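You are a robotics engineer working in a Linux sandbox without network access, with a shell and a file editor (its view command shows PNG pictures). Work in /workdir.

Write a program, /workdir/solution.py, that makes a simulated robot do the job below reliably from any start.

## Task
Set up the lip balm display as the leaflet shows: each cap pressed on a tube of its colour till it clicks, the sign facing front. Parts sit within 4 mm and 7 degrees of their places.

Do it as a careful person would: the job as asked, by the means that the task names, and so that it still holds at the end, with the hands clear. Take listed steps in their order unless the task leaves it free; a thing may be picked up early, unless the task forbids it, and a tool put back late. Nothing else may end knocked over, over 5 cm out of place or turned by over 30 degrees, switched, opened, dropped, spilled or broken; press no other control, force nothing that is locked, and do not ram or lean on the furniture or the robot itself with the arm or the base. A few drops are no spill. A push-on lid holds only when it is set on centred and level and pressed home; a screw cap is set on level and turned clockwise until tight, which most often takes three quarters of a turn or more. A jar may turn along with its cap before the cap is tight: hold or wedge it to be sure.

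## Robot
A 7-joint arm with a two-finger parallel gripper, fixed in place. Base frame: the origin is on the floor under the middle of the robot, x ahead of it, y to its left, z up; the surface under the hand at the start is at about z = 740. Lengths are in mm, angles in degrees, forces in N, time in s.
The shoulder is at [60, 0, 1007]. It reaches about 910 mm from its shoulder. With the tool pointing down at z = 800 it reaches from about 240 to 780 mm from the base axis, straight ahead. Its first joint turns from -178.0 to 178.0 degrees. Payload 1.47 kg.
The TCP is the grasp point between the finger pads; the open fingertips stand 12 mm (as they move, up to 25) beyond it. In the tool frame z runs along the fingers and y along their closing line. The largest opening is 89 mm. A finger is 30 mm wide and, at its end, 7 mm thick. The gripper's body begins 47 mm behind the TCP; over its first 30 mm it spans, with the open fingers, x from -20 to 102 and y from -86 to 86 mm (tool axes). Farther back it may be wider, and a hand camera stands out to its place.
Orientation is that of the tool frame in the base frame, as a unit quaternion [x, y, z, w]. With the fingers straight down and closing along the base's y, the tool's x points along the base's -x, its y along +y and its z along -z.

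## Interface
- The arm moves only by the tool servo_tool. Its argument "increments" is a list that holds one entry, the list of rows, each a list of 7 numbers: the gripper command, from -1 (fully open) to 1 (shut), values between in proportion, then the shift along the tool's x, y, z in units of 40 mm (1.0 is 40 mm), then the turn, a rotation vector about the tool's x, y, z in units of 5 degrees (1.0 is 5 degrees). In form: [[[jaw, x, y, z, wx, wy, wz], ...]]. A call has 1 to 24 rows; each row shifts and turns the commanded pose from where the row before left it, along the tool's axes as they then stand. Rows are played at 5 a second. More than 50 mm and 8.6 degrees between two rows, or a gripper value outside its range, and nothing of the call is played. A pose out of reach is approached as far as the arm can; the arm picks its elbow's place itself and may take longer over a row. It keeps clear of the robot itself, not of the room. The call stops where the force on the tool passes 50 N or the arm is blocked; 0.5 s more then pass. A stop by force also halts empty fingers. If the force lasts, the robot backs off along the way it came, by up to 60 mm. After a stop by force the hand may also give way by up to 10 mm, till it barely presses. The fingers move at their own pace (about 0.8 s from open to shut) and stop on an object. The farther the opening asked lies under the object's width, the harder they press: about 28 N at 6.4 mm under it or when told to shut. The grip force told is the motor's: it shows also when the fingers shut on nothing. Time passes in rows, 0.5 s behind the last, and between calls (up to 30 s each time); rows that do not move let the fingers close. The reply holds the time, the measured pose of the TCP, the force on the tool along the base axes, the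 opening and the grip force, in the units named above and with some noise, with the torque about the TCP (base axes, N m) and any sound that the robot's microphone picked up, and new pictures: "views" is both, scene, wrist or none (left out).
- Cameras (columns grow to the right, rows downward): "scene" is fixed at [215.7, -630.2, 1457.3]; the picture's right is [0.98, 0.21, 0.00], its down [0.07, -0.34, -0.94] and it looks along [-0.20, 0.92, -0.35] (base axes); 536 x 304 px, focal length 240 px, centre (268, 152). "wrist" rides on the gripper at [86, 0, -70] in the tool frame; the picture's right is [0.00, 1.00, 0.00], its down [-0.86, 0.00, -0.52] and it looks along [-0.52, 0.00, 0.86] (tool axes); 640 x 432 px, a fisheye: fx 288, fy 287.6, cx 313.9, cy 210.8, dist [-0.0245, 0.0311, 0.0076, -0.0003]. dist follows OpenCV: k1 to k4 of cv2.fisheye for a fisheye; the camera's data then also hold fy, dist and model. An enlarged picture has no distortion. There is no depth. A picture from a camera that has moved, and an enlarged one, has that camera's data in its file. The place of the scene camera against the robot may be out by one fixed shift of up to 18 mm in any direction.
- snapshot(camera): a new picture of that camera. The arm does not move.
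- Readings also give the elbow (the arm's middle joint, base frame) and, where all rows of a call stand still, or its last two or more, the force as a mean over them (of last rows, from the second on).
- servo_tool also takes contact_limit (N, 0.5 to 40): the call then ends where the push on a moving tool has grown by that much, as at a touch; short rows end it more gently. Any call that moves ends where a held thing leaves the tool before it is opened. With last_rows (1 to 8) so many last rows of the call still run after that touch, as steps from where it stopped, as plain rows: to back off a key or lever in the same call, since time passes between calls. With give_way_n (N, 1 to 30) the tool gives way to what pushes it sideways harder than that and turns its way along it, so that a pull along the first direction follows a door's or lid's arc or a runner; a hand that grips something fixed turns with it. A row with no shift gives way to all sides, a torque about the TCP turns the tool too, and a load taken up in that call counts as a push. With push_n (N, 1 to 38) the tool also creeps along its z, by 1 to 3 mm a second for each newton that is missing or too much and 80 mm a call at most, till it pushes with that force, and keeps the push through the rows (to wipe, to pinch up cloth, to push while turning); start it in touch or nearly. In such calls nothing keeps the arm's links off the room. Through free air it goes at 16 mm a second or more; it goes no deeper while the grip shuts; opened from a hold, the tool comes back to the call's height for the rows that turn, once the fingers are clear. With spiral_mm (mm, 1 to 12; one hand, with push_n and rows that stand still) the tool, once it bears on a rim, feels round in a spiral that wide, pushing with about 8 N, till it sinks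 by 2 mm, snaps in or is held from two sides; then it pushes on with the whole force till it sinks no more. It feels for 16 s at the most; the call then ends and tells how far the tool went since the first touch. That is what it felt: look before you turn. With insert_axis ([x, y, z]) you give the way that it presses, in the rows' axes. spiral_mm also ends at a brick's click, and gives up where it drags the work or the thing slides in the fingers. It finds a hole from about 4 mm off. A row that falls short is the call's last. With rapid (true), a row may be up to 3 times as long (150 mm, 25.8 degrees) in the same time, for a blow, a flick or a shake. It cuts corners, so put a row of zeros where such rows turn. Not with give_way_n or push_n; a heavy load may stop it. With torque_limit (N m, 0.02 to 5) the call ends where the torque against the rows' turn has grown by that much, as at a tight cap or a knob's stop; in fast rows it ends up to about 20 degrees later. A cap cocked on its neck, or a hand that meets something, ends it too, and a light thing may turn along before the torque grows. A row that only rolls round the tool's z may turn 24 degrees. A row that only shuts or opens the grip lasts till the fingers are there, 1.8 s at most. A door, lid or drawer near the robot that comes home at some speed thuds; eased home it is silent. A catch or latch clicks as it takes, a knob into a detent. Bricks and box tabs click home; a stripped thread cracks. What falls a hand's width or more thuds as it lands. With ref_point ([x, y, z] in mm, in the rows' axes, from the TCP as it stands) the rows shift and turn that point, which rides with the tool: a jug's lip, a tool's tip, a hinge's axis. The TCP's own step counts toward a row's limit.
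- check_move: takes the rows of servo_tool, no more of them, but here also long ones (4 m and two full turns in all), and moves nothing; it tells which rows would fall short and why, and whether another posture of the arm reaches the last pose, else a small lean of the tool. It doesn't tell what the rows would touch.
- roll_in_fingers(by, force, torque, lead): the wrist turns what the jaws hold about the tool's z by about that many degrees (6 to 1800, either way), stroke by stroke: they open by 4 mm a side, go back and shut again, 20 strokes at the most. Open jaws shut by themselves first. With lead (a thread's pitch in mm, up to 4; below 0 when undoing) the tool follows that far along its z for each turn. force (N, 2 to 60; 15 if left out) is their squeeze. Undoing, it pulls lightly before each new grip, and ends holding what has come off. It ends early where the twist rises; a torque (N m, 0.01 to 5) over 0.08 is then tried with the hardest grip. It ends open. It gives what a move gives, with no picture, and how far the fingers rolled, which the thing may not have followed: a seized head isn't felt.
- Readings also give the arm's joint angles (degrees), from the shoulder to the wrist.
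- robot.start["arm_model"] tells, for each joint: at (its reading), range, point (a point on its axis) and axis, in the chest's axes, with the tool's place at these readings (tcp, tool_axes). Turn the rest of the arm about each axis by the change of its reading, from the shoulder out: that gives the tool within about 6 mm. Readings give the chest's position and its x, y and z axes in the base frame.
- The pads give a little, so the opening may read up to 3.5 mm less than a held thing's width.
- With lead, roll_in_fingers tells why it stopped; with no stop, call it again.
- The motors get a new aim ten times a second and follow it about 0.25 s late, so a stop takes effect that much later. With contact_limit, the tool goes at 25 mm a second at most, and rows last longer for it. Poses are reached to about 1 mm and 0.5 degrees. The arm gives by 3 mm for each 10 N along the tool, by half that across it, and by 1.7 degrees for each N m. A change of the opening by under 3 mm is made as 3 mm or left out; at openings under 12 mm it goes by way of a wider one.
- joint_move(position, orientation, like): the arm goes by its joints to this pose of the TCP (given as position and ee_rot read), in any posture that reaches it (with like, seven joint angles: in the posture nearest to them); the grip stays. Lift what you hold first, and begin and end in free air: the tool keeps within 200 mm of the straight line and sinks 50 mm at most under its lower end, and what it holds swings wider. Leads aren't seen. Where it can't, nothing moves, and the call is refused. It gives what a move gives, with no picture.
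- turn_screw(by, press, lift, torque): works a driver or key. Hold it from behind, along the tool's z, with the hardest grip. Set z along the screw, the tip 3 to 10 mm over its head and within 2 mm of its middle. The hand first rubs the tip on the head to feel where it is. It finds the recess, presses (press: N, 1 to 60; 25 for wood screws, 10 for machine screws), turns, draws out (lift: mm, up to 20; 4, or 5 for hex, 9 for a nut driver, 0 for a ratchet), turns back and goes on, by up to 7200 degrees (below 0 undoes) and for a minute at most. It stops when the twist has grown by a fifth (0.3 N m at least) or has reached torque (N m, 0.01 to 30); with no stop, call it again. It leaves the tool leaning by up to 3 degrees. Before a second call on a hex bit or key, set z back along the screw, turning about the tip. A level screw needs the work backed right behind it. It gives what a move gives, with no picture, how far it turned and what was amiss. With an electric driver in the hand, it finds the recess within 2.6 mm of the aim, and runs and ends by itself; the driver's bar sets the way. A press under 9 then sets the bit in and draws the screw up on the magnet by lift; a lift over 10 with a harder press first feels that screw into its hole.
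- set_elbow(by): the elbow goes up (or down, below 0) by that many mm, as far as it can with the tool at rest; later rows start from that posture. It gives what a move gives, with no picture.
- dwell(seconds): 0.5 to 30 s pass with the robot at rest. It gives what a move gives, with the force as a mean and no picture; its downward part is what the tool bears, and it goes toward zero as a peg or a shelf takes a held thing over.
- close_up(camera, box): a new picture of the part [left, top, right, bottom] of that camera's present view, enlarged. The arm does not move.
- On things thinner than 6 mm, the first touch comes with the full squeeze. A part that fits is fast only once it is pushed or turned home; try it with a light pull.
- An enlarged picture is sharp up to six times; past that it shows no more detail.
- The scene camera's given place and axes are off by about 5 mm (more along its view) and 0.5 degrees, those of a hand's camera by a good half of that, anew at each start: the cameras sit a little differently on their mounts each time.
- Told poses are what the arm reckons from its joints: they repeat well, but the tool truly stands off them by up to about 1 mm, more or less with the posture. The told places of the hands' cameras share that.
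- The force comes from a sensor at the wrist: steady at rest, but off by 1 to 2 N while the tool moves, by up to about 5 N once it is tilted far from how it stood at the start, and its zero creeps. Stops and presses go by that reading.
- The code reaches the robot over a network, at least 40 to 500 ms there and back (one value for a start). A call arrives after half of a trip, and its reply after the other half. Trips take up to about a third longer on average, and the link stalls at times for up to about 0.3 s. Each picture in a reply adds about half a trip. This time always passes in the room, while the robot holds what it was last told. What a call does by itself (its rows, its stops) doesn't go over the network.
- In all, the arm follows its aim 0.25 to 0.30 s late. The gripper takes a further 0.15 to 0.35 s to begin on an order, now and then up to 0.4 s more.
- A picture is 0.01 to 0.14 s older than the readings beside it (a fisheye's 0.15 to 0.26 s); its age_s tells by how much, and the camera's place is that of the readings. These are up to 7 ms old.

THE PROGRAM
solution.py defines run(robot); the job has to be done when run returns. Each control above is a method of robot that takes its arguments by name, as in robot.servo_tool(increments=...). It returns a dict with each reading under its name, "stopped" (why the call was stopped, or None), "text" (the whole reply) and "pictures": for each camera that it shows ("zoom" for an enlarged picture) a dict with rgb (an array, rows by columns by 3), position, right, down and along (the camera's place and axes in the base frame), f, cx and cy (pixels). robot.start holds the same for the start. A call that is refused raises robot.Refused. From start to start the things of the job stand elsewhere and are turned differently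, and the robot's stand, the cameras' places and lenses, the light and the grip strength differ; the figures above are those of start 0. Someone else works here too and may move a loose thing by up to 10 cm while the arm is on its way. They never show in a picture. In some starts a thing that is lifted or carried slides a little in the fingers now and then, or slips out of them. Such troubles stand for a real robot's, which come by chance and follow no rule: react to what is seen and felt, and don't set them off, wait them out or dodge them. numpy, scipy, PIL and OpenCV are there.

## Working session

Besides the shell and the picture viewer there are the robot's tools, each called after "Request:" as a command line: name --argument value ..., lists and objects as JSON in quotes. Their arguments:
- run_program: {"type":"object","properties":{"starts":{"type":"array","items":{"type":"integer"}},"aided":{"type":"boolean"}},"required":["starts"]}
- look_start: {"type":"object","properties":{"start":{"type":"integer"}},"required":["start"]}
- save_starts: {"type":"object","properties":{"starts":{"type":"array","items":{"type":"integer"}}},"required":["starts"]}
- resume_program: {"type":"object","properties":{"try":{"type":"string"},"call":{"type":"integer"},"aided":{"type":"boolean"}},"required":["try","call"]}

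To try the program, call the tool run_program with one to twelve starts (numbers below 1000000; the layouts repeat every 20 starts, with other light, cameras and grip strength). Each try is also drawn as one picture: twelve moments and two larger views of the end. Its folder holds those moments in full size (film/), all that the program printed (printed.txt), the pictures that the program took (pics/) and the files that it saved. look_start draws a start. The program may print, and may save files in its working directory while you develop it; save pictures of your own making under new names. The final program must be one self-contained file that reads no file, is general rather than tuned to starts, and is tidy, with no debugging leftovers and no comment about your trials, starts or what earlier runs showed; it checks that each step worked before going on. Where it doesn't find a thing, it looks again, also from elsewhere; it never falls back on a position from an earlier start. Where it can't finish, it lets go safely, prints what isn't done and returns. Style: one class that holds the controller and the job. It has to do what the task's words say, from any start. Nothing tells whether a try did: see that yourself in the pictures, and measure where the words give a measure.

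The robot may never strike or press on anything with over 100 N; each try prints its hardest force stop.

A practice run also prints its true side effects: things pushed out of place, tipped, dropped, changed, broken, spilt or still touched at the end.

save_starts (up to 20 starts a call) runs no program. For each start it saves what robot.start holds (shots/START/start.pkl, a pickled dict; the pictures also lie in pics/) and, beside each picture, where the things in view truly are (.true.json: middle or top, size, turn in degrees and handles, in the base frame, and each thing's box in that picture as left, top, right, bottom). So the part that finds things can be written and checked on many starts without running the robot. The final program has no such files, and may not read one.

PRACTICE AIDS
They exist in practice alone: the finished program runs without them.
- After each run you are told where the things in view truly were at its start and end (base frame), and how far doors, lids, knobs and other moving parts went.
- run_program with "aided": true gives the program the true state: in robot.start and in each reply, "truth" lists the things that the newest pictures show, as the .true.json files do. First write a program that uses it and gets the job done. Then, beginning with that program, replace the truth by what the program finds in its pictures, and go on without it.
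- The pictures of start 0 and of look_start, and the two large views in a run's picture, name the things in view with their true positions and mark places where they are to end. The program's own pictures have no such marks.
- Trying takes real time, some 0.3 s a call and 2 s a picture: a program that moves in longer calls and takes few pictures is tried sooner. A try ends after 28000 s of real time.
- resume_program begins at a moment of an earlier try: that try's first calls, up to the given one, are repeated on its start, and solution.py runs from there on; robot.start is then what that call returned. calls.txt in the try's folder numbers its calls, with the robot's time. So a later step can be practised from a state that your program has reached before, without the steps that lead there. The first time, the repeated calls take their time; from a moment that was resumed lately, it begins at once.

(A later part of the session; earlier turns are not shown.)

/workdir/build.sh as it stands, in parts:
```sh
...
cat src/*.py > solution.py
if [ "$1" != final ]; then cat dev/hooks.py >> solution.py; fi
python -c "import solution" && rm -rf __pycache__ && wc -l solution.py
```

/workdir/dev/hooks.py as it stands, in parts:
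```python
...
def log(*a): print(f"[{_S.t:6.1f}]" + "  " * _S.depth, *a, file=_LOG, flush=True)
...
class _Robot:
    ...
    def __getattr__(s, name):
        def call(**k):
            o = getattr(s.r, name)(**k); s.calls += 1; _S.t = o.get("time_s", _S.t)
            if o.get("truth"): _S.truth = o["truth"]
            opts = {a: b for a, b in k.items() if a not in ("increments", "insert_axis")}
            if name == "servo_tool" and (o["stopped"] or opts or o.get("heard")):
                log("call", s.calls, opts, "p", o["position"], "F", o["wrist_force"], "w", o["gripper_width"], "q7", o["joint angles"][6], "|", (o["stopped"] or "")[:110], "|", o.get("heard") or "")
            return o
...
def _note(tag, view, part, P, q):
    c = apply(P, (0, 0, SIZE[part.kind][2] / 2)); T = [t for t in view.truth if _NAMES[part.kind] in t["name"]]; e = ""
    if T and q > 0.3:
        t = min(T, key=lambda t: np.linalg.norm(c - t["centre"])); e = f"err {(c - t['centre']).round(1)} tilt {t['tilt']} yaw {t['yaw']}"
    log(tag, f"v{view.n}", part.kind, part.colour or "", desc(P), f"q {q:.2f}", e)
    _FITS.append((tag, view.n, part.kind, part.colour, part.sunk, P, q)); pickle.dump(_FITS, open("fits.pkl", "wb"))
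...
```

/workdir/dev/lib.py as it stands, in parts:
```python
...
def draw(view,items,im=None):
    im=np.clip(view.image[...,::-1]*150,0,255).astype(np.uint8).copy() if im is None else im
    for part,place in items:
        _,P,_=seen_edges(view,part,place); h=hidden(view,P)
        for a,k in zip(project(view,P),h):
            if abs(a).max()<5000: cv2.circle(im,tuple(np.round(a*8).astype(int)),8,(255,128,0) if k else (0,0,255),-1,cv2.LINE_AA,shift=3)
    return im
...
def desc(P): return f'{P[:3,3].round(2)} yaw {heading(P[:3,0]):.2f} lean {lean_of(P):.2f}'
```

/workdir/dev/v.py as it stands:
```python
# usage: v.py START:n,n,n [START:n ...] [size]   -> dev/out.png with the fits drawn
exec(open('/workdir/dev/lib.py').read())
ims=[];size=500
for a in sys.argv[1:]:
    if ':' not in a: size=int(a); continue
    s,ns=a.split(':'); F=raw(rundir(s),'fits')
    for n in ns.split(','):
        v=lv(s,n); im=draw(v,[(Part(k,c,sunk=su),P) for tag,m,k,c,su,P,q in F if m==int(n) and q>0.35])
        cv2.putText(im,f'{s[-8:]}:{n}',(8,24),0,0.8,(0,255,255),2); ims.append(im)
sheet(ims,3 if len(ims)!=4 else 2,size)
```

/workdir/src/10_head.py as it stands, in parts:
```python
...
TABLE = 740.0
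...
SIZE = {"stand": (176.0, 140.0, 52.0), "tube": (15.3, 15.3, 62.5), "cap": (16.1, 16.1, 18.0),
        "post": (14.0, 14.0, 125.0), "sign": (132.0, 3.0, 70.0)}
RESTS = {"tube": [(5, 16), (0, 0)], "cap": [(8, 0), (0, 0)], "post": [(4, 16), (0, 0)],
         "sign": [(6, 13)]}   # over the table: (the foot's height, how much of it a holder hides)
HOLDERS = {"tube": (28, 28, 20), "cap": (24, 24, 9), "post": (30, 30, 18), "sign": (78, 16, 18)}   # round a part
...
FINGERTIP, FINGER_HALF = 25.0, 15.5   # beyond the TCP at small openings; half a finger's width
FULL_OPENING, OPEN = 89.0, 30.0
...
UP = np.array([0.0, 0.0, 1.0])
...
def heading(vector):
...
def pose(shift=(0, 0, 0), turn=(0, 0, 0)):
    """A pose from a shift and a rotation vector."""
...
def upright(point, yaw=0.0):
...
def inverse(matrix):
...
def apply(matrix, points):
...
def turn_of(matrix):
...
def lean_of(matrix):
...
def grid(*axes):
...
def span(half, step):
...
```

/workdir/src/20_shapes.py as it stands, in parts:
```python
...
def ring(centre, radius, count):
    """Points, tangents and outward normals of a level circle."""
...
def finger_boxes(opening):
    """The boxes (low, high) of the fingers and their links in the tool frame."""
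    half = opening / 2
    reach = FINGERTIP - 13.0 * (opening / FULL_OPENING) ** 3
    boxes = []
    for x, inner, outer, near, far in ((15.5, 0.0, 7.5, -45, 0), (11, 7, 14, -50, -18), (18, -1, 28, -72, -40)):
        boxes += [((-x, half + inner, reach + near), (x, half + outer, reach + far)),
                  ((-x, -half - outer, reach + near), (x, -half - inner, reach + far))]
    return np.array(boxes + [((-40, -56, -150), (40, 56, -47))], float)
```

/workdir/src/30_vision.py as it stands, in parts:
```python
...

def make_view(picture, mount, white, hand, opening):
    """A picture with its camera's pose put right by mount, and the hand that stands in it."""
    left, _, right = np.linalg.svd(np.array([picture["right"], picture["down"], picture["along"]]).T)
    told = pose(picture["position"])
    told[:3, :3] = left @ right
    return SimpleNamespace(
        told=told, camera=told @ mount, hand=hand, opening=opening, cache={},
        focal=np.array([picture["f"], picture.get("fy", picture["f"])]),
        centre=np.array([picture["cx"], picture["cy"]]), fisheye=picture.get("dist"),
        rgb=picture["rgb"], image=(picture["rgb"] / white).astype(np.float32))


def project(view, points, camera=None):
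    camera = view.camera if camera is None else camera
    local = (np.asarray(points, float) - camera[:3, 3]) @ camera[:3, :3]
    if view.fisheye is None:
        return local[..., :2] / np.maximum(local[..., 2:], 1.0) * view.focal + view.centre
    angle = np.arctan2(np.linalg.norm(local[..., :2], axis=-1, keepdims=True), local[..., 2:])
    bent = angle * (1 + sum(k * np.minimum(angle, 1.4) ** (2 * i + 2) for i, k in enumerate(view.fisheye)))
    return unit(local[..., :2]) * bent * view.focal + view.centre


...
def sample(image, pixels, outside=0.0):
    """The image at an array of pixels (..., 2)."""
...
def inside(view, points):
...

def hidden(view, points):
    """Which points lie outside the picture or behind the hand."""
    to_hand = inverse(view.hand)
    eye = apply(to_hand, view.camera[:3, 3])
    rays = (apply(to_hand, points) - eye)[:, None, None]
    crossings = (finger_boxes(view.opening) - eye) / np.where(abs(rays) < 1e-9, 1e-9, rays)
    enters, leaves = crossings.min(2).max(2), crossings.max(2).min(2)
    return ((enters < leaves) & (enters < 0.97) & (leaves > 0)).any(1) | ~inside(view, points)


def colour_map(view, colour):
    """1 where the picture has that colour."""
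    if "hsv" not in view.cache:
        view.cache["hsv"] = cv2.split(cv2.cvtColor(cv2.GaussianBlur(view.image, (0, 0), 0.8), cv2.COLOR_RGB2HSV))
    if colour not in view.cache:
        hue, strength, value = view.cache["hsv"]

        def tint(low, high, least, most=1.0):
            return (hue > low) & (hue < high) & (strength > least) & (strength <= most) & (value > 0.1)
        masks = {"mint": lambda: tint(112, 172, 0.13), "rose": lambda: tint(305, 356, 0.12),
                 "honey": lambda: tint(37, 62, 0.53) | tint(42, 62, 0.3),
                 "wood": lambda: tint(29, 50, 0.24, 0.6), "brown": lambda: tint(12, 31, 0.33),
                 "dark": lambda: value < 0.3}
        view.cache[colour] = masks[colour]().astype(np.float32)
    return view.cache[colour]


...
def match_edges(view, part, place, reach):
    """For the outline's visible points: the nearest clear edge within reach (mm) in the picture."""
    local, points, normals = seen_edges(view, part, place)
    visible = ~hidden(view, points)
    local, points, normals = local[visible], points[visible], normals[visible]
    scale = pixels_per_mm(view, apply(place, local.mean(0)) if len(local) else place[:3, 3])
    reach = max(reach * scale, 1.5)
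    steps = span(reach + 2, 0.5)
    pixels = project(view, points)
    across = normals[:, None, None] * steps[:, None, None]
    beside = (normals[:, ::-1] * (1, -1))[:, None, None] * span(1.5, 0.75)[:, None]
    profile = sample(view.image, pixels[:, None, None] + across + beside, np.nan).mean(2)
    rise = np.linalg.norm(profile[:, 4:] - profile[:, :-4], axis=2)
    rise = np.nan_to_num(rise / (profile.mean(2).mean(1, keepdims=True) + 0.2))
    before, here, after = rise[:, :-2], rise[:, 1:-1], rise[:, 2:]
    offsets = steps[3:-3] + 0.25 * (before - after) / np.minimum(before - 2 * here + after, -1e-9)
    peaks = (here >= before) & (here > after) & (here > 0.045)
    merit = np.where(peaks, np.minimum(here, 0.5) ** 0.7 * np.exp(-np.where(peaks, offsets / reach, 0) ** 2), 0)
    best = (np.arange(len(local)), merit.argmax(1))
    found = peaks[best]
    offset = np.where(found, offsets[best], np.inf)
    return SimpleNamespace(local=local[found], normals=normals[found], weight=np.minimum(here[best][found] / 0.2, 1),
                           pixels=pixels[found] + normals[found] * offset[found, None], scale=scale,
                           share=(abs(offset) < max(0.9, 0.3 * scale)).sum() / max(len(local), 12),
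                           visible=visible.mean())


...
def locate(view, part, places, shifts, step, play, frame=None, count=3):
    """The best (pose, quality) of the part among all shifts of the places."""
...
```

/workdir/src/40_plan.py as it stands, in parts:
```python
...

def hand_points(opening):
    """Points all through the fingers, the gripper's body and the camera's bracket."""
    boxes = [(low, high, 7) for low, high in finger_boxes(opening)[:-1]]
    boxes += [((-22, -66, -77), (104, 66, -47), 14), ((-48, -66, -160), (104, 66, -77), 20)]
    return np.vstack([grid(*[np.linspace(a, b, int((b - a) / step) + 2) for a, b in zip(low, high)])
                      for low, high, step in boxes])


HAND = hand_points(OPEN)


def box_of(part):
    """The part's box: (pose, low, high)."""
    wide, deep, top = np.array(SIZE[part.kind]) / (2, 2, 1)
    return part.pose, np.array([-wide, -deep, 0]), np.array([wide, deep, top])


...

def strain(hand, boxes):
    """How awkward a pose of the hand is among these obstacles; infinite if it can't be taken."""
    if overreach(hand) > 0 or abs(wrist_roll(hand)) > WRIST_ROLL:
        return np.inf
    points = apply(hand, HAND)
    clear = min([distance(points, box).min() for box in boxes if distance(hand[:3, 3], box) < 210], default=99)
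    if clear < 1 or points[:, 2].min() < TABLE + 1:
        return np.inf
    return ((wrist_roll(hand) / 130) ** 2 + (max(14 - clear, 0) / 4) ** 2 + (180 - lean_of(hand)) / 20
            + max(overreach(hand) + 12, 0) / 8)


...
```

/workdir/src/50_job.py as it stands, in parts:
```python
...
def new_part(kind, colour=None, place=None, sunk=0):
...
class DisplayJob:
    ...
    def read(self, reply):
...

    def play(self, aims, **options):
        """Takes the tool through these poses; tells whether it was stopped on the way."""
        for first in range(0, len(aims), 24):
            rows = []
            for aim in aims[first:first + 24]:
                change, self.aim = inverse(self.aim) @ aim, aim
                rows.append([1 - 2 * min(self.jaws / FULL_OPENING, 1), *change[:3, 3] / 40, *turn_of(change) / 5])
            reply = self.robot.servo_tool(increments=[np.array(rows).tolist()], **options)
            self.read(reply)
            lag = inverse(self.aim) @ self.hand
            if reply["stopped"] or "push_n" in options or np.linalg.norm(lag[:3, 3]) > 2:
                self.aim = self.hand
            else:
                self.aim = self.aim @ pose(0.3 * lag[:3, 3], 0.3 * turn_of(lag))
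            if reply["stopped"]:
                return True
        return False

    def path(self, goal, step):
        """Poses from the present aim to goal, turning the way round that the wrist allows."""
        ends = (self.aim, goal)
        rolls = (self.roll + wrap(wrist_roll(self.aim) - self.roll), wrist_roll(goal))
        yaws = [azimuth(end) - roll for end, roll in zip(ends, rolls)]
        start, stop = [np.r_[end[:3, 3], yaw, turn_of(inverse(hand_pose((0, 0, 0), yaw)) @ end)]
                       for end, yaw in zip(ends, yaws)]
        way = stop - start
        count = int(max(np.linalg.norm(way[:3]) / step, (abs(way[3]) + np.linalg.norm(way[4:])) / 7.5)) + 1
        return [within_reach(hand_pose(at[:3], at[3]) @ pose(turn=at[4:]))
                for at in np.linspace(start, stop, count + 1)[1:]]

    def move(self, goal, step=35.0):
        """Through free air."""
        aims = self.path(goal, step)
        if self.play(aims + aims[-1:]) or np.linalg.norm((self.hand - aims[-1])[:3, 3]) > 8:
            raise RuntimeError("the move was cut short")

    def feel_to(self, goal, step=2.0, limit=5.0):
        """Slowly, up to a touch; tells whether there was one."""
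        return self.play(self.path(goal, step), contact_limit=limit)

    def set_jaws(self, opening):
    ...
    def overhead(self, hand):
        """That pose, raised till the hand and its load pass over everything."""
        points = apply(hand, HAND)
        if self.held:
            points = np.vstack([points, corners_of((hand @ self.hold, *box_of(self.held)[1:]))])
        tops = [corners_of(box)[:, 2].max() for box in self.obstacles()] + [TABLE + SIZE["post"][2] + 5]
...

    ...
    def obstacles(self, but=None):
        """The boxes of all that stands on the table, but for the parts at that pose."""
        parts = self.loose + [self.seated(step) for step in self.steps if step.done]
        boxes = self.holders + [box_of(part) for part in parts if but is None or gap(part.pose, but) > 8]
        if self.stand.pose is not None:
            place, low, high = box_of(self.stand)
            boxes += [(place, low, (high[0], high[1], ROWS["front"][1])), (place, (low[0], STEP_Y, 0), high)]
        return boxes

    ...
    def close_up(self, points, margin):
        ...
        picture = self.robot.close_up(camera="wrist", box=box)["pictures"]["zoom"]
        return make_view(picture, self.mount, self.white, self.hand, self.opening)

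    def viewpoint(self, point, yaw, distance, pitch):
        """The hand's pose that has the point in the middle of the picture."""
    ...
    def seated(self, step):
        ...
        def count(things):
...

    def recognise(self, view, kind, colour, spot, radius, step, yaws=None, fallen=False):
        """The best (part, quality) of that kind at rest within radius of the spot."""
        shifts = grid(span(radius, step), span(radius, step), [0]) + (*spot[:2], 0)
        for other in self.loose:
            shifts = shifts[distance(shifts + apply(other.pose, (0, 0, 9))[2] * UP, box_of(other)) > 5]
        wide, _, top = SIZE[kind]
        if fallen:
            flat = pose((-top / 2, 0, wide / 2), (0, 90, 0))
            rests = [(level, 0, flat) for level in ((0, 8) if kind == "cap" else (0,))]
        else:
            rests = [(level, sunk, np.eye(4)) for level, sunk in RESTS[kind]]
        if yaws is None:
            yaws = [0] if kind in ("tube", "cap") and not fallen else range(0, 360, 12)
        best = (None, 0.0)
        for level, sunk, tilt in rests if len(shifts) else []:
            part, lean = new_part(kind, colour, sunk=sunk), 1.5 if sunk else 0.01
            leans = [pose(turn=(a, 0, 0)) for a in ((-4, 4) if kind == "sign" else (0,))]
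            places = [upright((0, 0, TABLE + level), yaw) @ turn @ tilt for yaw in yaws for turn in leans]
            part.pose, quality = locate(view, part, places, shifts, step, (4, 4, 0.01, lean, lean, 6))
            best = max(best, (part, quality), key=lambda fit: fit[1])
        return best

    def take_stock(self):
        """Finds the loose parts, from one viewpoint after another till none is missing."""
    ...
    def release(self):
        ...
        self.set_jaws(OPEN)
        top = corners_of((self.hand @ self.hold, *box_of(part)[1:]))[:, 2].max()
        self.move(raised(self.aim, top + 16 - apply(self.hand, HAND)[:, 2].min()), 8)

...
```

```bash
cd /workdir && cut -c1-230 runs/011_start0/log.txt | head -150
```

```text
[   7.8] > find_stand call 4
[   9.8]   loc v2 stand  [367.6 328.4 740. ] yaw -143.3 lean 0.0 q 0.96 err [ 2.6  2.4 -0. ] tilt 0 yaw -143.0
[   9.8] > calibrate_camera call 6
[  36.0]   loc v3 stand  [366.  327.3 735.4] yaw -143.1 lean 0.3 q 0.99 err [ 1.2  1.2 -4.6] tilt 0 yaw -143.0
[  36.0]   loc v4 stand  [366.2 326.1 735.6] yaw -143.2 lean 0.5 q 0.95 err [ 1.3 -0.1 -4.4] tilt 0 yaw -143.0
[  36.0]   loc v5 stand  [367.1 325.9 735.4] yaw -143.1 lean 0.5 q 0.99 err [ 1.9 -0.1 -4.6] tilt 0 yaw -143.0
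[  36.0]   loc v6 stand  [364.2 327.  735.5] yaw -143.2 lean 0.3 q 0.94 err [-1.   1.1 -4.5] tilt 0 yaw -143.0
[  36.0] mount [-2.    0.33 -4.2 ] [-0.33  0.25 -0.18] [365.4 326.6 740. ] yaw -142.9 lean 0.0
[  36.0] > take_stock call 19
[  43.6]   loc v8 tube mint [206.2 368.4 745. ] yaw -2.7 lean 0.3 q 0.89 err [ 1.1 -1.5  0.2] tilt 0 yaw -90.0
[  43.6]   loc v8 tube mint [204.6 369.8 740. ] yaw 0.7 lean 0.0 q 0.81 err [-0.4 -0.2 -4.7] tilt 0 yaw -90.0
[  43.6]   loc v9 tube mint [446.1 197.9 745. ] yaw -0.5 lean 0.1 q 0.41 err [ 266.1 -128.1    0.2] tilt 0 yaw -15.0
[  43.6]   loc v9 tube mint [461.9 189.3 740. ] yaw -0.0 lean 0.0 q 0.35 err [ 281.9 -136.7   -4.7] tilt 0 yaw -15.0
[  43.6]   loc v8 tube mint [181.3 325.1 745. ] yaw -3.3 lean 0.1 q 0.93 err [ 1.4 -0.9  0.2] tilt 0 yaw -15.0
[  43.6]   loc v8 tube mint [179.8 325.8 740. ] yaw 0.6 lean 0.0 q 0.83 err [-0.2 -0.2 -4.7] tilt 0 yaw -15.0
[  43.6]   loc v8 tube rose [230.7 412.1 745. ] yaw -1.3 lean 0.2 q 0.94 err [ 0.6 -0.9  0.2] tilt 0 yaw 10.0
[  43.6]   loc v8 tube rose [229.5 414.  740. ] yaw 1.1 lean 0.0 q 0.87 err [-0.5  1.  -4.7] tilt 0 yaw 10.0
[  43.6]   loc v9 tube rose [411.4 178.8 745. ] yaw 2.9 lean 0.6 q 0.43 err [ 231.6 -147.     0.2] tilt 0 yaw -15.0
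[  43.6]   loc v9 tube rose [422.3 169.9 740. ] yaw 0.1 lean 0.0 q 0.38 err [ 242.3 -156.1   -4.8] tilt 0 yaw -15.0
[  43.6]   loc v9 tube rose [477.3 167.9 745. ] yaw -6.8 lean 2.5 q 0.44 err [ 296.5 -159.2    0.2] tilt 0 yaw -15.0
[  43.6]   loc v9 tube rose [495.6 152.5 740. ] yaw -0.0 lean 0.0 q 0.27 
[  43.6]   loc v8 tube rose [141.5 347.4 745. ] yaw -0.3 lean 0.2 q 0.95 err [ 1.5 -1.5  0.2] tilt 0 yaw -65.0
[  43.6]   loc v8 tube rose [139.3 348.5 740. ] yaw 1.9 lean 0.0 q 0.86 err [-0.7 -0.5 -4.7] tilt 0 yaw -65.0
[  43.6]   loc v10 tube honey [  0.   0. 745.] yaw 0.0 lean 0.0 q 0.00 
[  43.6]   loc v10 tube honey [  0.   0. 740.] yaw 0.0 lean 0.0 q 0.00 
[  43.6]   loc v10 tube honey [  0.   0. 745.] yaw 0.0 lean 0.0 q 0.00 
[  43.6]   loc v10 tube honey [  0.   0. 740.] yaw 0.0 lean 0.0 q 0.00 
[  43.6]   loc v11 tube honey [393.3 110.3 745. ] yaw 0.3 lean 0.3 q 0.40 err [ 213.3 -215.9    0.2] tilt 0 yaw -15.0
[  43.6]   loc v11 tube honey [391.2 114.  740. ] yaw -0.0 lean 0.0 q 0.26 
[  43.6]   loc v8 tube honey [190.7 434.5 745. ] yaw -5.5 lean 0.2 q 0.91 err [ 0.6 -1.5  0.2] tilt 0 yaw -40.0
[  43.6]   loc v8 tube honey [188.9 436.7 740. ] yaw -0.0 lean 0.0 q 0.79 err [-1.1  0.7 -4.8] tilt 0 yaw -40.0
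[  43.6]   loc v8 tube honey [166.1 391.  745. ] yaw -6.1 lean 0.2 q 0.93 err [ 1.  -0.9  0.2] tilt 0 yaw 35.0
[  43.6]   loc v8 tube honey [164.1 392.6 740. ] yaw -0.0 lean 0.0 q 0.81 err [-0.9  0.6 -4.8] tilt 0 yaw 35.0
[  43.6]   loc v9 cap mint [462.4 189.  748. ] yaw -2.6 lean 0.0 q 0.88 err [ 2.4  1.  -0. ] tilt 0 yaw 131.0
[  43.6]   loc v9 cap mint [465.2 187.5 740. ] yaw -3.3 lean 0.0 q 1.00 err [ 5.2 -0.5 -8. ] tilt 0 yaw 131.0
[  43.6]   loc v9 cap mint [  0.   0. 748.] yaw 0.0 lean 0.0 q 0.00 
[  43.6]   loc v9 cap mint [479.8 183.3 740. ] yaw -0.0 lean 0.0 q 0.10 
[  43.6]   loc v11 cap mint [387.5 122.  748. ] yaw -3.0 lean 0.0 q 0.96 err [ 2.5  0.  -0. ] tilt 0 yaw 131.0
[  43.6]   loc v11 cap mint [388.9 119.2 740. ] yaw -1.7 lean 0.0 q 0.94 err [ 3.9 -2.8 -8. ] tilt 0 yaw 131.0
[  43.6]   loc v9 cap rose [422.8 169.9 748. ] yaw -5.3 lean 0.0 q 0.69 err [ 2.8 -0.1 -0. ] tilt 0 yaw -45.0
[  43.6]   loc v9 cap rose [424.8 168.  740. ] yaw -1.6 lean 0.0 q 0.92 err [ 4.8 -2.  -8. ] tilt 0 yaw -45.0
[  43.6]   loc v9 cap rose [421.9 181.2 748. ] yaw -0.0 lean 0.0 q 0.26 
[  43.6]   loc v9 cap rose [  0.   0. 740.] yaw 0.0 lean 0.0 q 0.00 
[  43.6]   loc v9 cap rose [493.1 154.6 748. ] yaw -4.9 lean 0.0 q 0.79 err [ 3.1  0.6 -0. ] tilt 0 yaw 131.0
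[  43.6]   loc v9 cap rose [496.4 152.3 740. ] yaw 0.0 lean 0.0 q 0.94 err [ 6.4 -1.7 -8. ] tilt 0 yaw 131.0
[  43.6]   loc v10 cap honey [  0.   0. 748.] yaw 0.0 lean 0.0 q 0.00 
[  43.6]   loc v10 cap honey [  0.   0. 740.] yaw 0.0 lean 0.0 q 0.00 
[  43.6]   loc v10 cap honey [  0.   0. 748.] yaw 0.0 lean 0.0 q 0.00 
[  43.6]   loc v10 cap honey [  0.   0. 740.] yaw 0.0 lean 0.0 q 0.00 
[  43.6]   loc v11 cap honey [  0.   0. 748.] yaw 0.0 lean 0.0 q 0.00 
[  43.6]   loc v11 cap honey [369.4 124.4 740. ] yaw -0.0 lean 0.0 q 0.10 
[  43.6]   loc v10 cap honey [  0.   0. 748.] yaw 0.0 lean 0.0 q 0.00 
[  43.6]   loc v10 cap honey [  0.   0. 740.] yaw 0.0 lean 0.0 q 0.00 
[  43.6]   loc v9 cap honey [455.6 121.  748. ] yaw -3.6 lean 0.0 q 0.83 err [ 3.6 -0.  -0. ] tilt 0 yaw 131.0
[  43.6]   loc v9 cap honey [458.3 118.2 740. ] yaw -0.2 lean 0.0 q 0.98 err [ 6.3 -2.8 -8. ] tilt 0 yaw 131.0
[  43.6]   loc v9 cap honey [  0.   0. 748.] yaw 0.0 lean 0.0 q 0.00 
[  43.6]   loc v9 cap honey [470.8 112.6 740. ] yaw -0.0 lean 0.0 q 0.11 
[  43.6]   loc v8 cap honey [177.1 451.9 748. ] yaw -3.4 lean 0.0 q 0.42 err [-242.9  281.9   -0. ] tilt 0 yaw -45.0
[  43.6]   loc v8 cap honey [174.6 455.7 740. ] yaw -7.0 lean 0.0 q 0.43 err [-245.4  285.7   -8. ] tilt 0 yaw -45.0
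[  43.6]   loc v8 cap honey [149.9 403.7 748. ] yaw -3.9 lean 0.0 q 0.42 err [-270.1  233.7   -0. ] tilt 0 yaw -45.0
[  43.6]   loc v8 cap honey [154. 401. 740.] yaw 0.0 lean 0.0 q 0.50 err [-266.  231.   -8.] tilt 0 yaw -45.0
[  43.6]   loc v11 cap honey [403.4  90.8 748. ] yaw -0.3 lean 0.0 q 0.96 err [ 3.4 -0.2 -0. ] tilt 0 yaw 29.0
[  43.6]   loc v11 cap honey [405.   87.5 740. ] yaw -3.9 lean 0.0 q 1.00 err [ 5.  -3.5 -8. ] tilt 0 yaw 29.0
[  43.6]   loc v10 sign  [551.7 268.8 746. ] yaw 145.1 lean 4.3 q 0.32 err [-36.7  -1.1  -0.1] tilt 4 yaw -42.0
[  43.6]   loc v12 sign  [582.1 228.4 746. ] yaw -12.2 lean 4.1 q 0.35 err [ -8.1 -46.1  -0.1] tilt 4 yaw -42.0
[  43.6]   loc v13 sign  [729.   32.8 746. ] yaw -24.9 lean 2.6 q 0.49 err [ 139.5 -237.6   -0. ] tilt 4 yaw -42.0
[  43.6]   loc v14 sign  [176.4 803.2 746. ] yaw -84.1 lean 3.9 q 0.20 
[  43.6]   loc v15 post  [401.  137.9 744. ] yaw 41.5 lean 1.8 q 0.28 
[  43.6]   loc v15 post  [403.2 136.2 740. ] yaw -138.0 lean 0.0 q 0.17 
[  43.6]   loc v16 post  [545.6 266.  744. ] yaw -40.1 lean 0.1 q 0.89 err [2.5 1.1 0.5] tilt 0 yaw -42.0
[  43.6]   loc v16 post  [548.4 266.  740. ] yaw -40.2 lean 0.0 q 0.77 err [ 5.4  1.  -3.5] tilt 0 yaw -42.0
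[  43.6]   loc v16 post  [589.7 226.2 744. ] yaw -130.0 lean 0.8 q 0.80 err [2.6 1.3 0.5] tilt 0 yaw -132.0
[  43.6]   loc v16 post  [594.9 225.7 740. ] yaw -130.2 lean 0.0 q 0.71 err [ 6.9  0.7 -3.5] tilt 0 yaw -132.0
[  58.1]   loc v18 sign  [600.2 233.5 746. ] yaw 155.3 lean 3.7 q 0.56 err [  9.5 -40.6  -0.1] tilt 4 yaw -42.0
[  58.1]   loc v19 sign  [745.8  68.4 746. ] yaw 156.4 lean 3.7 q 0.29 
[  63.5]   loc v21 sign  [556.3 253.3 746. ] yaw 156.6 lean 1.8 q 0.51 err [-34.1 -19.7  -0. ] tilt 4 yaw -42.0
[  63.5]   loc v22 sign  [562.2 255.2 746. ] yaw 144.4 lean 4.0 q 0.48 err [-26.  -15.2  -0.1] tilt 4 yaw -42.0
[  63.5]   loc v23 sign  [554.5 614.3 746. ] yaw 71.7 lean 3.9 q 0.35 err [-33.5 341.   -0.1] tilt 4 yaw -42.0
[  63.5]   loc v24 sign  [746.5  27.1 746. ] yaw -24.9 lean 4.2 q 0.51 err [ 154.8 -246.8   -0.1] tilt 4 yaw -42.0
[  63.5]   loc v25 sign  [186.9 766.1 746. ] yaw 107.7 lean 3.3 q 0.32 err [-401.4  495.2   -0.1] tilt 4 yaw -42.0
[  70.4]   loc v27 sign  [645.7  20.9 746. ] yaw 132.0 lean 2.2 q 0.25 
[  75.0]   loc v29 sign  [598.4 239.7 746. ] yaw 144.1 lean 2.6 q 0.34 err [  7.4 -33.5  -0. ] tilt 4 yaw -42.0
[  75.0]   loc v30 sign  [590.2 635.9 746. ] yaw 143.5 lean 4.3 q 0.34 err [ -1.6 362.   -0.1] tilt 4 yaw -42.0
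[  75.0]   loc v31 sign  [701.2  39.7 746. ] yaw 142.9 lean 3.9 q 0.63 err [ 109.6 -234.    -0.1] tilt 4 yaw -42.0
[  75.0]   loc v32 sign  [174.4 823.9 746. ] yaw -96.2 lean 5.5 q 0.28 
[  81.8]   loc v34 sign  [578.6 253.3 746. ] yaw 168.1 lean 1.2 q 0.62 err [-11.9 -18.2  -0. ] tilt 4 yaw -42.0
[  81.8]   loc v35 sign  [625.5 598.6 746. ] yaw 24.7 lean 6.9 q 0.53 err [ 33.7 330.4  -0.3] tilt 4 yaw -42.0
[  81.8]   loc v36 sign  [725.4  82.3 746. ] yaw -24.2 lean 3.4 q 0.65 err [ 134.8 -191.6   -0.1] tilt 4 yaw -42.0
[  89.5]   loc v38 sign  [579.9 244.5 746. ] yaw 120.4 lean 2.3 q 0.51 err [-10.9 -28.7  -0. ] tilt 4 yaw -42.0
[  89.5]   loc v38 sign  [580.1 244.3 746. ] yaw 120.5 lean 2.5 q 0.55 err [-10.8 -28.9  -0. ] tilt 4 yaw -42.0
[  89.5]   loc v39 sign  [518.4 586.5 746. ] yaw 59.9 lean 4.6 q 0.30 err [-69.3 312.9  -0.1] tilt 4 yaw -42.0
[  89.5]   loc v40 sign  [696.7  30.2 746. ] yaw 131.6 lean 3.2 q 0.30 err [ 105.2 -243.    -0.1] tilt 4 yaw -42.0
[  89.5]   loc v41 sign  [200.1 751.5 746. ] yaw -72.3 lean 7.6 q 0.35 err [-394.5  479.8   -0.3] tilt 4 yaw -42.0
[  89.5] > do_step mint tube of the back row call 62
[  89.5]   > pick tube  call 62
[  99.9]     loc v42 tube mint [180.7 326.4 745. ] yaw -3.1 lean 0.1 q 0.96 err [0.7 0.3 0.2] tilt 0 yaw -15.0
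[  99.9]     loc v42 tube mint [181.7 324.2 740. ] yaw -0.8 lean 0.0 q 0.72 err [ 1.7 -1.8 -4.7] tilt 0 yaw -15.0
[ 106.7]     loc v43 tube mint [180.9 326.5 745. ] yaw -3.1 lean 0.2 q 1.00 err [0.8 0.6 0.2] tilt 0 yaw -15.0
[ 106.7]     loc v43 tube mint [176.9 325.9 740. ] yaw -7.7 lean 0.0 q 0.59 err [-3.1 -0.1 -4.7] tilt 0 yaw -15.0
[ 111.7]     call 69 {'contact_limit': 5.0} p [181.2, 327.1, 805.0] F [-0.4, 0.1, 0.1] w 30.4 q7 65.1 |  | 
[ 115.9]   > set_in mint tube of the back row call 71
[ 122.5]     hold v44 tube mint [402.1 352.1 811.9] yaw 37.3 lean 0.5 q 0.93 err [-0.2  0.  -0.9] tilt 0 yaw 26.0
[ 122.5]        hold [-0.42 -0.   60.  ] -> [-1.11  0.62 59.94] turn [-0.29  0.3  -0.  ]
[ 122.5]     loc v44 stand  [365.3 326.4 740. ] yaw -142.9 lean 0.0 q 0.89 err [ 0.3  0.4 -0. ] tilt 0 yaw -143.0
[ 128.8]     call 77 {'contact_limit': 5.0} p [403.1, 353.7, 831.5] F [0.1, 0.3, 0.4] w 15.2 q7 -27.2 | stopped in row 14: the force on the tool changed by as much as was asked; the commanded pose now lies on the r | 
[ 128.8]     > release call 77
[ 132.9]   > inspect mint tube of the back row call 79
[ 132.9]     loc v45 tube mint [402.6 352.7 772. ] yaw -142.9 lean 0.1 q 0.98 err [0.7 0.7 0.2] tilt 0 yaw 25.0
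[ 132.9] > do_step rose tube of the back row call 80
[ 132.9]   > pick tube  call 80
[ 137.9]     loc v46 tube rose [141.  349.5 745. ] yaw -0.3 lean 0.1 q 1.00 err [1.  0.4 0.2] tilt 0 yaw -65.0
[ 137.9]     loc v46 tube rose [140.4 347.1 740. ] yaw 0.9 lean 0.0 q 0.72 err [ 0.4 -1.9 -4.7] tilt 0 yaw -65.0
[ 140.9]     loc v47 tube rose [140.2 349.  745. ] yaw -0.7 lean 0.1 q 0.98 err [ 0.2 -0.   0.3] tilt 0 yaw -65.0
[ 140.9]     loc v47 tube rose [139.7 347.2 740. ] yaw 1.8 lean 0.0 q 0.42 err [-0.3 -1.8 -4.7] tilt 0 yaw -65.0
[ 145.8]     call 87 {'contact_limit': 5.0} p [140.3, 349.1, 805.4] F [0.0, 0.3, 0.4] w 30.0 q7 9.1 |  | 
[ 150.0]   > set_in rose tube of the back row call 89
[ 156.5]     hold v48 tube rose [367.3 326.3 811.3] yaw -22.9 lean 0.1 q 0.90 err [ 0.3  0.3 -0.4] tilt 0 yaw -87.0
[ 156.5]        hold [ 0.02 -0.   60.5 ] -> [ 0.75 -0.02 60.46] turn [0.08 0.26 0.  ]
[ 156.5]     loc v48 stand  [365.  326.7 740. ] yaw -143.0 lean 0.0 q 0.82 err [ 0.   0.7 -0. ] tilt 0 yaw -143.0
[ 162.7]     call 95 {'contact_limit': 5.0} p [365.8, 324.9, 832.2] F [0.1, 0.2, 0.4] w 15.2 q7 -22.6 | stopped in row 14: the force on the tool changed by as much as was asked; the commanded pose now lies on the r | 
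[ 162.7]     > release call 95
[ 167.0]   > inspect rose tube of the back row call 97
[ 167.0]     loc v49 tube rose [366.4 326.1 772. ] yaw -143.0 lean 0.1 q 0.96 err [0.5 1.  0.2] tilt 0 yaw -87.0
[ 167.0] > do_step honey tube of the back row call 98
[ 167.0]   > pick tube  call 98
[ 171.9]     loc v50 tube honey [165.8 392.9 745. ] yaw -6.1 lean 0.2 q 0.99 err [0.8 0.9 0.2] tilt 0 yaw 35.0
[ 171.9]     loc v50 tube honey [163.3 392.7 740. ] yaw -3.3 lean 0.0 q 0.78 err [-1.7  0.7 -4.7] tilt 0 yaw 35.0
[ 178.9]     loc v51 tube honey [165.5 392.6 745. ] yaw -4.8 lean 0.2 q 1.00 err [0.5 0.5 0.2] tilt 0 yaw 35.0
[ 178.9]     loc v51 tube honey [166.4 390.6 740. ] yaw -6.2 lean 0.0 q 0.46 err [ 1.4 -1.4 -4.7] tilt 0 yaw 35.0
[ 183.9]     call 106 {'contact_limit': 5.0} p [165.5, 392.1, 805.0] F [0.1, 0.2, 0.0] w 30.0 q7 -52.7 |  | 
[ 187.9]   > set_in honey tube of the back row call 108
[ 194.9]     hold v52 tube honey [331.9 300.4 811.8] yaw -68.0 lean 0.4 q 0.94 err [1.1 1.5 1.1] tilt 0 yaw -27.0
[ 194.9]        hold [-0.03 -0.   60.  ] -> [ 1.43  0.44 60.06] turn [ 0.01 -0.48 -0.  ]
[ 194.9]     loc v52 stand  [365.1 327.2 740. ] yaw -142.9 lean 0.0 q 0.68 err [ 0.1  1.2 -0. ] tilt 0 yaw -143.0
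[ 200.8]     call 114 {'contact_limit': 5.0} p [329.0, 297.6, 833.7] F [0.0, 0.2, 0.2] w 15.2 q7 -0.5 | stopped in row 14: the force on the tool changed by as much as was asked; the commanded pose now lies on the r | 
[ 200.8]     > release call 114
[ 205.4]   > inspect honey tube of the back row call 116
[ 205.4]     loc v53 tube honey [330.1 298.5 772. ] yaw -142.9 lean 0.1 q 0.99 err [0.  0.4 0.2] tilt 0 yaw -27.0
[ 205.4] > do_step mint cap of the back row call 117
[ 205.4]   > pick cap  call 117
[ 210.1]     loc v54 cap mint [385.4 123.1 748. ] yaw -4.6 lean 0.0 q 0.85 err [ 0.4  1.1 -0. ] tilt 0 yaw 131.0
[ 210.1]     loc v54 cap mint [382.8 121.7 740. ] yaw -0.7 lean 0.0 q 0.75 err [-2.2 -0.3 -8. ] tilt 0 yaw 131.0
[ 213.1]     loc v55 cap mint [385.2 122.7 748. ] yaw -3.2 lean 0.0 q 0.85 err [ 0.2  0.7 -0. ] tilt 0 yaw 131.0
[ 213.1]     loc v55 cap mint [379.3 119.4 740. ] yaw -7.1 lean 0.0 q 0.77 err [-5.7 -2.6 -8. ] tilt 0 yaw 131.0
[ 217.5]     call 124 {'contact_limit': 5.0} p [385.6, 122.9, 783.1] F [-0.1, 0.1, 1.2] w 30.0 q7 20.8 | stopped in row 6: the force on the tool changed by as much as was asked; the commanded pose now lies on the ro | 
[ 217.5]     !! the fingers met something on the way to the cap
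[ 217.5]   !! the fingers met something on the way to the cap
[ 219.0] > take_stock call 125
[ 223.8]   loc v57 tube mint [205.4 369.2 745. ] yaw 1.0 lean 0.9 q 0.87 err [ 0.8 -1.1  0.2] tilt 0 yaw -90.0
[ 223.8]   loc v57 tube mint [204.6 369.9 740. ] yaw 0.7 lean 0.0 q 0.90 err [-0.4 -0.1 -4.7] tilt 0 yaw -90.0
```

```bash
cd /workdir && python dev/v.py 0:7,12,16,54,55,44 && grep -n -A32 "do_step rose cap" runs/011_start0/log.txt | grep -v " loc " | cut -c1-200; sed -n '77p;124p' runs/011_start0/calls.txt | cut -c1-500
```

```text
214:[ 272.0] > do_step rose cap of the back row call 168
215-[ 272.0]   > pick cap  call 168
220-[ 288.8]     call 174 {'contact_limit': 5.0} p [420.8, 170.0, 778.1] F [0.0, 0.4, 0.5] w 30.0 q7 16.3 |  | 
221-[ 292.2]   > set_in rose cap of the back row call 176
222-[ 298.1]     hold v93 cap rose [367.2 326.9 854.4] yaw -7.6 lean 0.4 q 1.00 err [ 0.1 -0.2 -0.6] tilt 2 yaw -76.0
223-[ 298.1]        hold [-0.32 -0.   30.4 ] -> [ 1.93  0.16 30.37] turn [ 0.09  0.06 -0.  ]
225-[ 303.8]     call 182 {'contact_limit': 5.0} p [365.1, 324.5, 852.5] F [0.0, 0.1, 1.8] w 17.1 q7 34.9 | stopped in row 11: the force on the tool changed by as much as was asked; the commanded pose
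226-[ 303.8]     > release call 182
227-[ 307.5]   > inspect rose cap of the back row call 184
229-[ 307.5]   > press_cap rose cap of the back row  call 185
230-[ 316.8]     call 189 {'contact_limit': 18} p [366.4, 326.5, 863.1] F [0.0, -2.8, 17.0] w 0.0 q7 33.9 |  | snap
231-[ 318.2]     call 190 {} p [364.8, 323.6, 875.7] F [0.3, 0.3, 0.2] w 2.3 q7 33.4 | stopped in row 4: the held thing left the tool; the commanded pose is now the measured one | 
232-[ 318.2]     !! the move was cut short
233-[ 318.2]   !! the move was cut short
234-[ 320.3] > take_stock call 191
77 128.8 s servo_tool
124 217.5 s servo_tool
```

View /workdir/dev/out.png

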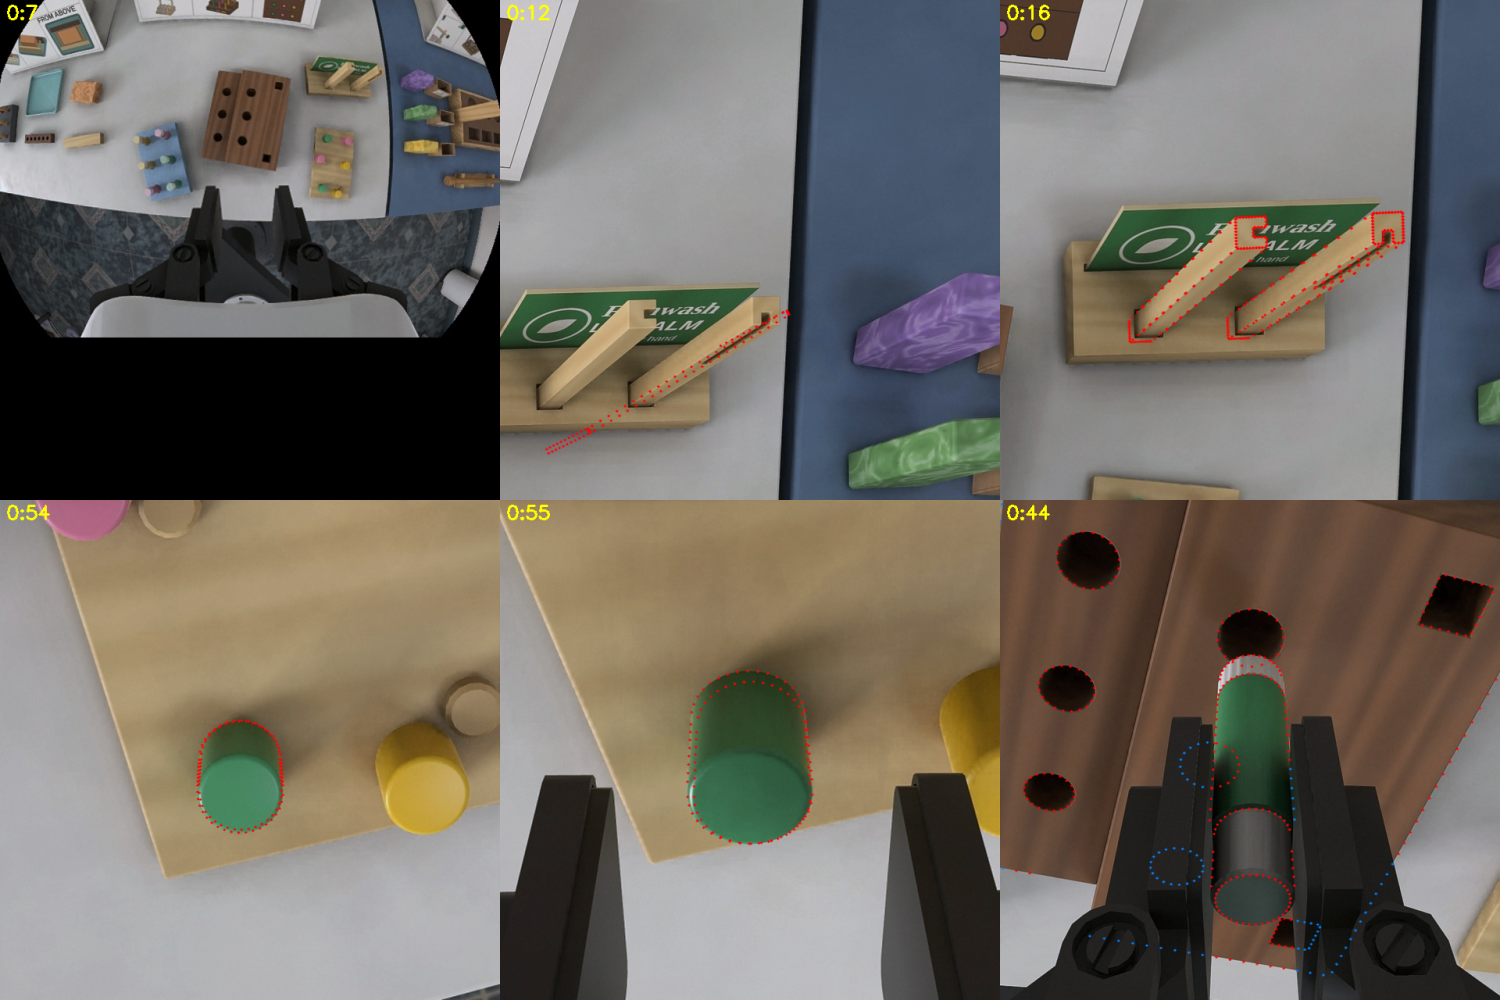

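```bash
cd /workdir && python - <<'EOF'
def sub(p,a,b,n=1):
    s=open(p).read(); assert s.count(a)>=1,(p,a); open(p,'w').write(s.replace(a,b))
def between(p,a,b,new):
    s=open(p).read(); i=s.index(a); j=s.index(b,i); open(p,'w').write(s[:i]+new+s[j:])
V='src/30_vision.py'; J='src/50_job.py'; P='src/40_plan.py'; H='src/10_head.py'; S='src/20_shapes.py'
# boxes go to shapes
between(P,'def box_of(part):','def strain(','')
open(S,'a').write('''

def box_of(part, place=None):
    """The part's box: (pose, low, high)."""
    wide, deep, top = np.array(SIZE[part.kind]) / (2, 2, 1)
    return part.pose if place is None else place, np.array([-wide, -deep, 0]), np.array([wide, deep, top])


def corners_of(box):
    return apply(box[0], grid(*zip(box[1], box[2])))


def distance(points, box):
    local = apply(inverse(box[0]), points)
    return np.linalg.norm(local - np.clip(local, box[1], box[2]), axis=-1)
''')
sub(S,'''    return np.array(boxes + [((-40, -56, -150), (40, 56, -47))], float)''','''    return boxes + [((-40, -56, -150), (40, 56, -47))]''')
between(V,'def make_view(','def project(','''def make_view(picture, mount, white, hand, opening, parts=()):
    """A picture with its camera's pose put right by mount, and the boxes of what may block its view."""
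    left, _, right = np.linalg.svd(np.array([picture["right"], picture["down"], picture["along"]]).T)
    told = pose(picture["position"])
    told[:3, :3] = left @ right
    return SimpleNamespace(
        told=told, camera=told @ mount, hand=hand, cache={}, parts=[box_of(part) for part in parts],
        fingers=[(hand, low, high) for low, high in finger_boxes(opening)],
        focal=np.array([picture["f"], picture.get("fy", picture["f"])]),
        centre=np.array([picture["cx"], picture["cy"]]), fisheye=picture.get("dist"),
        rgb=picture["rgb"], image=(picture["rgb"] / white).astype(np.float32))


''')
between(V,'def hidden(','def colour_map(','''def hidden(view, points, middle):
    """Which points lie outside the picture, or behind the hand or a part other than that at middle."""
    blocked = ~inside(view, points)
    for place, low, high in view.fingers + [box for box in view.parts if distance(middle, box) > 4]:
        eye = apply(inverse(place), view.camera[:3, 3])
        rays = (apply(inverse(place), points) - eye)[:, None]
        crossings = (np.array([low, high]) - eye) / np.where(abs(rays) < 1e-9, 1e-9, rays)
        enters, leaves = crossings.min(1).max(1), crossings.max(1).min(1)
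        blocked |= (enters < leaves) & (enters < 0.97) & (leaves > 0)
    return blocked


''')
sub(V,'''    visible = ~hidden(view, points)''','''    visible = ~hidden(view, points, apply(place, (0, 0, SIZE[part.kind][2] / 2 * (part.kind != "stand"))))''')
sub(V,'''                 "dark": lambda: value < 0.3}''','''                 "blue": lambda: tint(190, 240, 0.2), "table": lambda: (strength < 0.14) & (value > 0.3),
                 "dark": lambda: value < 0.3}''')
open(V,'a').write('''

def on_bare_table(view, part):
    """Whether the table shows round the part's foot rather than a holder."""
    middle = apply(part.pose, (0, 0, SIZE[part.kind][2] / 2 * (lean_of(part.pose) > 45)))
    points = ring((*middle[:2], TABLE + 8), 17, 24)[0]
    table, wood, blue = [sample(colour_map(view, colour), project(view, points)).sum() for colour in ("table", "wood", "blue")]
    return table > 3 * (wood + blue)
''')
between(P,'def hand_points(','HAND =','''def hand_points(opening):
    """Points all through the tapering fingers, the gripper's body and the camera's bracket."""
    fingers = [(x, side * (opening / 2 + share * min(7.5 + 0.5 * up, 32)), FINGERTIP - up)
               for x, side, share, up in grid(span(FINGER_HALF, FINGER_HALF / 2), (-1, 1), (0, 0.5, 1), range(0, 73, 4))]
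    body = [grid(np.linspace(back, 104, 12), np.linspace(-66, 66, 12), depths)
            for back, depths in ((-22, (-47, -62)), (-48, (-77, -100, -130, -160)))]
    return np.vstack([fingers, *body])


''')
sub(H,'''RESTS = {"tube": [(5, 16), (0, 0)], "cap": [(8, 0), (0, 0)], "post": [(4, 16), (0, 0)],
         "sign": [(6, 13)]}   # over the table: (the foot's height, how much of it a holder hides)''',
'''RESTS = {"tube": (5, 16), "cap": (8, 0), "post": (4, 16), "sign": (6, 13)}   # in its holder: (height, hidden)''')
between(J,'    def play(','    def path(','''    def play(self, aims, **options):
        """Takes the tool through these poses; tells why it was stopped on the way, if it was."""
        for first in range(0, len(aims), 24):
            rows = []
            for aim in aims[first:first + 24]:
                change, self.aim = inverse(self.aim) @ aim, aim
                rows.append([1 - 2 * min(self.jaws / FULL_OPENING, 1), *change[:3, 3] / 40, *turn_of(change) / 5])
            reply = self.robot.servo_tool(increments=[np.array(rows).tolist()], **options)
            self.read(reply)
            lag = inverse(self.aim) @ self.hand
            if reply["stopped"] or "push_n" in options or np.linalg.norm(lag[:3, 3]) > 2:
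                self.aim = self.hand
            else:
                self.aim = self.aim @ pose(0.3 * lag[:3, 3], 0.3 * turn_of(lag))
            if reply["stopped"]:
                return reply["stopped"]
        return ""

''')
between(J,'    def move(','    def feel_to(','''    def move(self, goal, step=35.0):
        """Through free air."""
        aims = self.path(goal, step)
        stop = self.play(aims + aims[-1:])
        if "left the tool" in stop and not self.held:
            self.move(goal, step)
        elif stop or np.linalg.norm((self.hand - aims[-1])[:3, 3]) > 10:
            raise RuntimeError(f"a move fell short ({stop or 'out of reach'})")

''')
sub(J,'corners_of((hand @ self.hold, *box_of(self.held)[1:]))','corners_of(box_of(self.held, hand @ self.hold))')
sub(J,'corners_of((self.hand @ self.hold, *box_of(part)[1:]))','corners_of(box_of(part, self.hand @ self.hold))')
sub(J,'''        return make_view(picture, self.mount, self.white, self.hand, self.opening)

    def viewpoint''','''        parts = self.loose + [self.seated(step) for step in self.steps if step.done]
        if self.held:
            parts.append(new_part(self.held.kind, place=self.hand @ self.hold))
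        return make_view(picture, self.mount, self.white, self.hand, self.opening, parts)

    def viewpoint''')
between(J,'    def recognise(','    def take_stock(','''    def recognise(self, view, kind, colour, spot, radius, step, yaws=None, fallen=False):
        """The best (part, quality) of that kind at rest within radius of the spot."""
        shifts = grid(span(radius, step), span(radius, step), [0]) + (*spot[:2], 0)
        for other in self.loose:
            shifts = shifts[distance(shifts + apply(other.pose, (0, 0, 9))[2] * UP, box_of(other)) > 5]
        wide, _, top = SIZE[kind]
        tilts = [pose(turn=(lean, 0, 0)) for lean in ((-4, 4) if kind == "sign" else (0,))]
        if fallen:
            tilts = [pose((-top / 2, 0, wide / 2), (0, 90, 0))]
        if yaws is None and kind == "sign":
            yaws = heading(spot - view.camera[:3, 3]) - 90 + span(76, 4)
        elif yaws is None:
            yaws = range(0, 360, 12) if fallen or kind == "post" else [0]
        part, quality = new_part(kind, colour), 0.0
        for level, part.sunk in ((RESTS[kind][0], RESTS[kind][1] * (not fallen)), (0, 0)) if len(shifts) else ():
            places = [upright((0, 0, TABLE + level), yaw) @ tilt for yaw in yaws for tilt in tilts]
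            lean = 1.5 if part.sunk else 0.01
            part.pose, quality = locate(view, part, places, shifts, step, (4, 4, 0.01, lean, lean, 6))
            if quality < 0.3 or kind == "sign" or not on_bare_table(view, part):
                break
        return part, quality

''')
sub(J,'''        """Slowly, up to a touch; tells whether there was one."""''','''        """Slowly, up to a touch; tells if there was one."""''')
D='dev/hooks.py'
sub(D,'''    log(tag, f"v{view.n}", part.kind, part.colour or "", desc(P), f"q {q:.2f}", e)''','''    if q > 0.5 or tag != "loc" or _S.depth > 1: log(tag, f"v{view.n}", part.kind, part.colour or "", desc(P), f"q {q:.2f}", e)''')
sub(D,'''(o["stopped"] or "")[:110]''','''(o["stopped"] or "").replace("the force on the tool changed by as much as was asked","touch").replace("stopped in ","")[:260]''')
sub('dev/lib.py','h=hidden(view,P)','h=hidden(view,P,apply(place,(0,0,SIZE[part.kind][2]/2*(part.kind!="stand"))))')
EOF
./build.sh
```

```text
1097 solution.py
```

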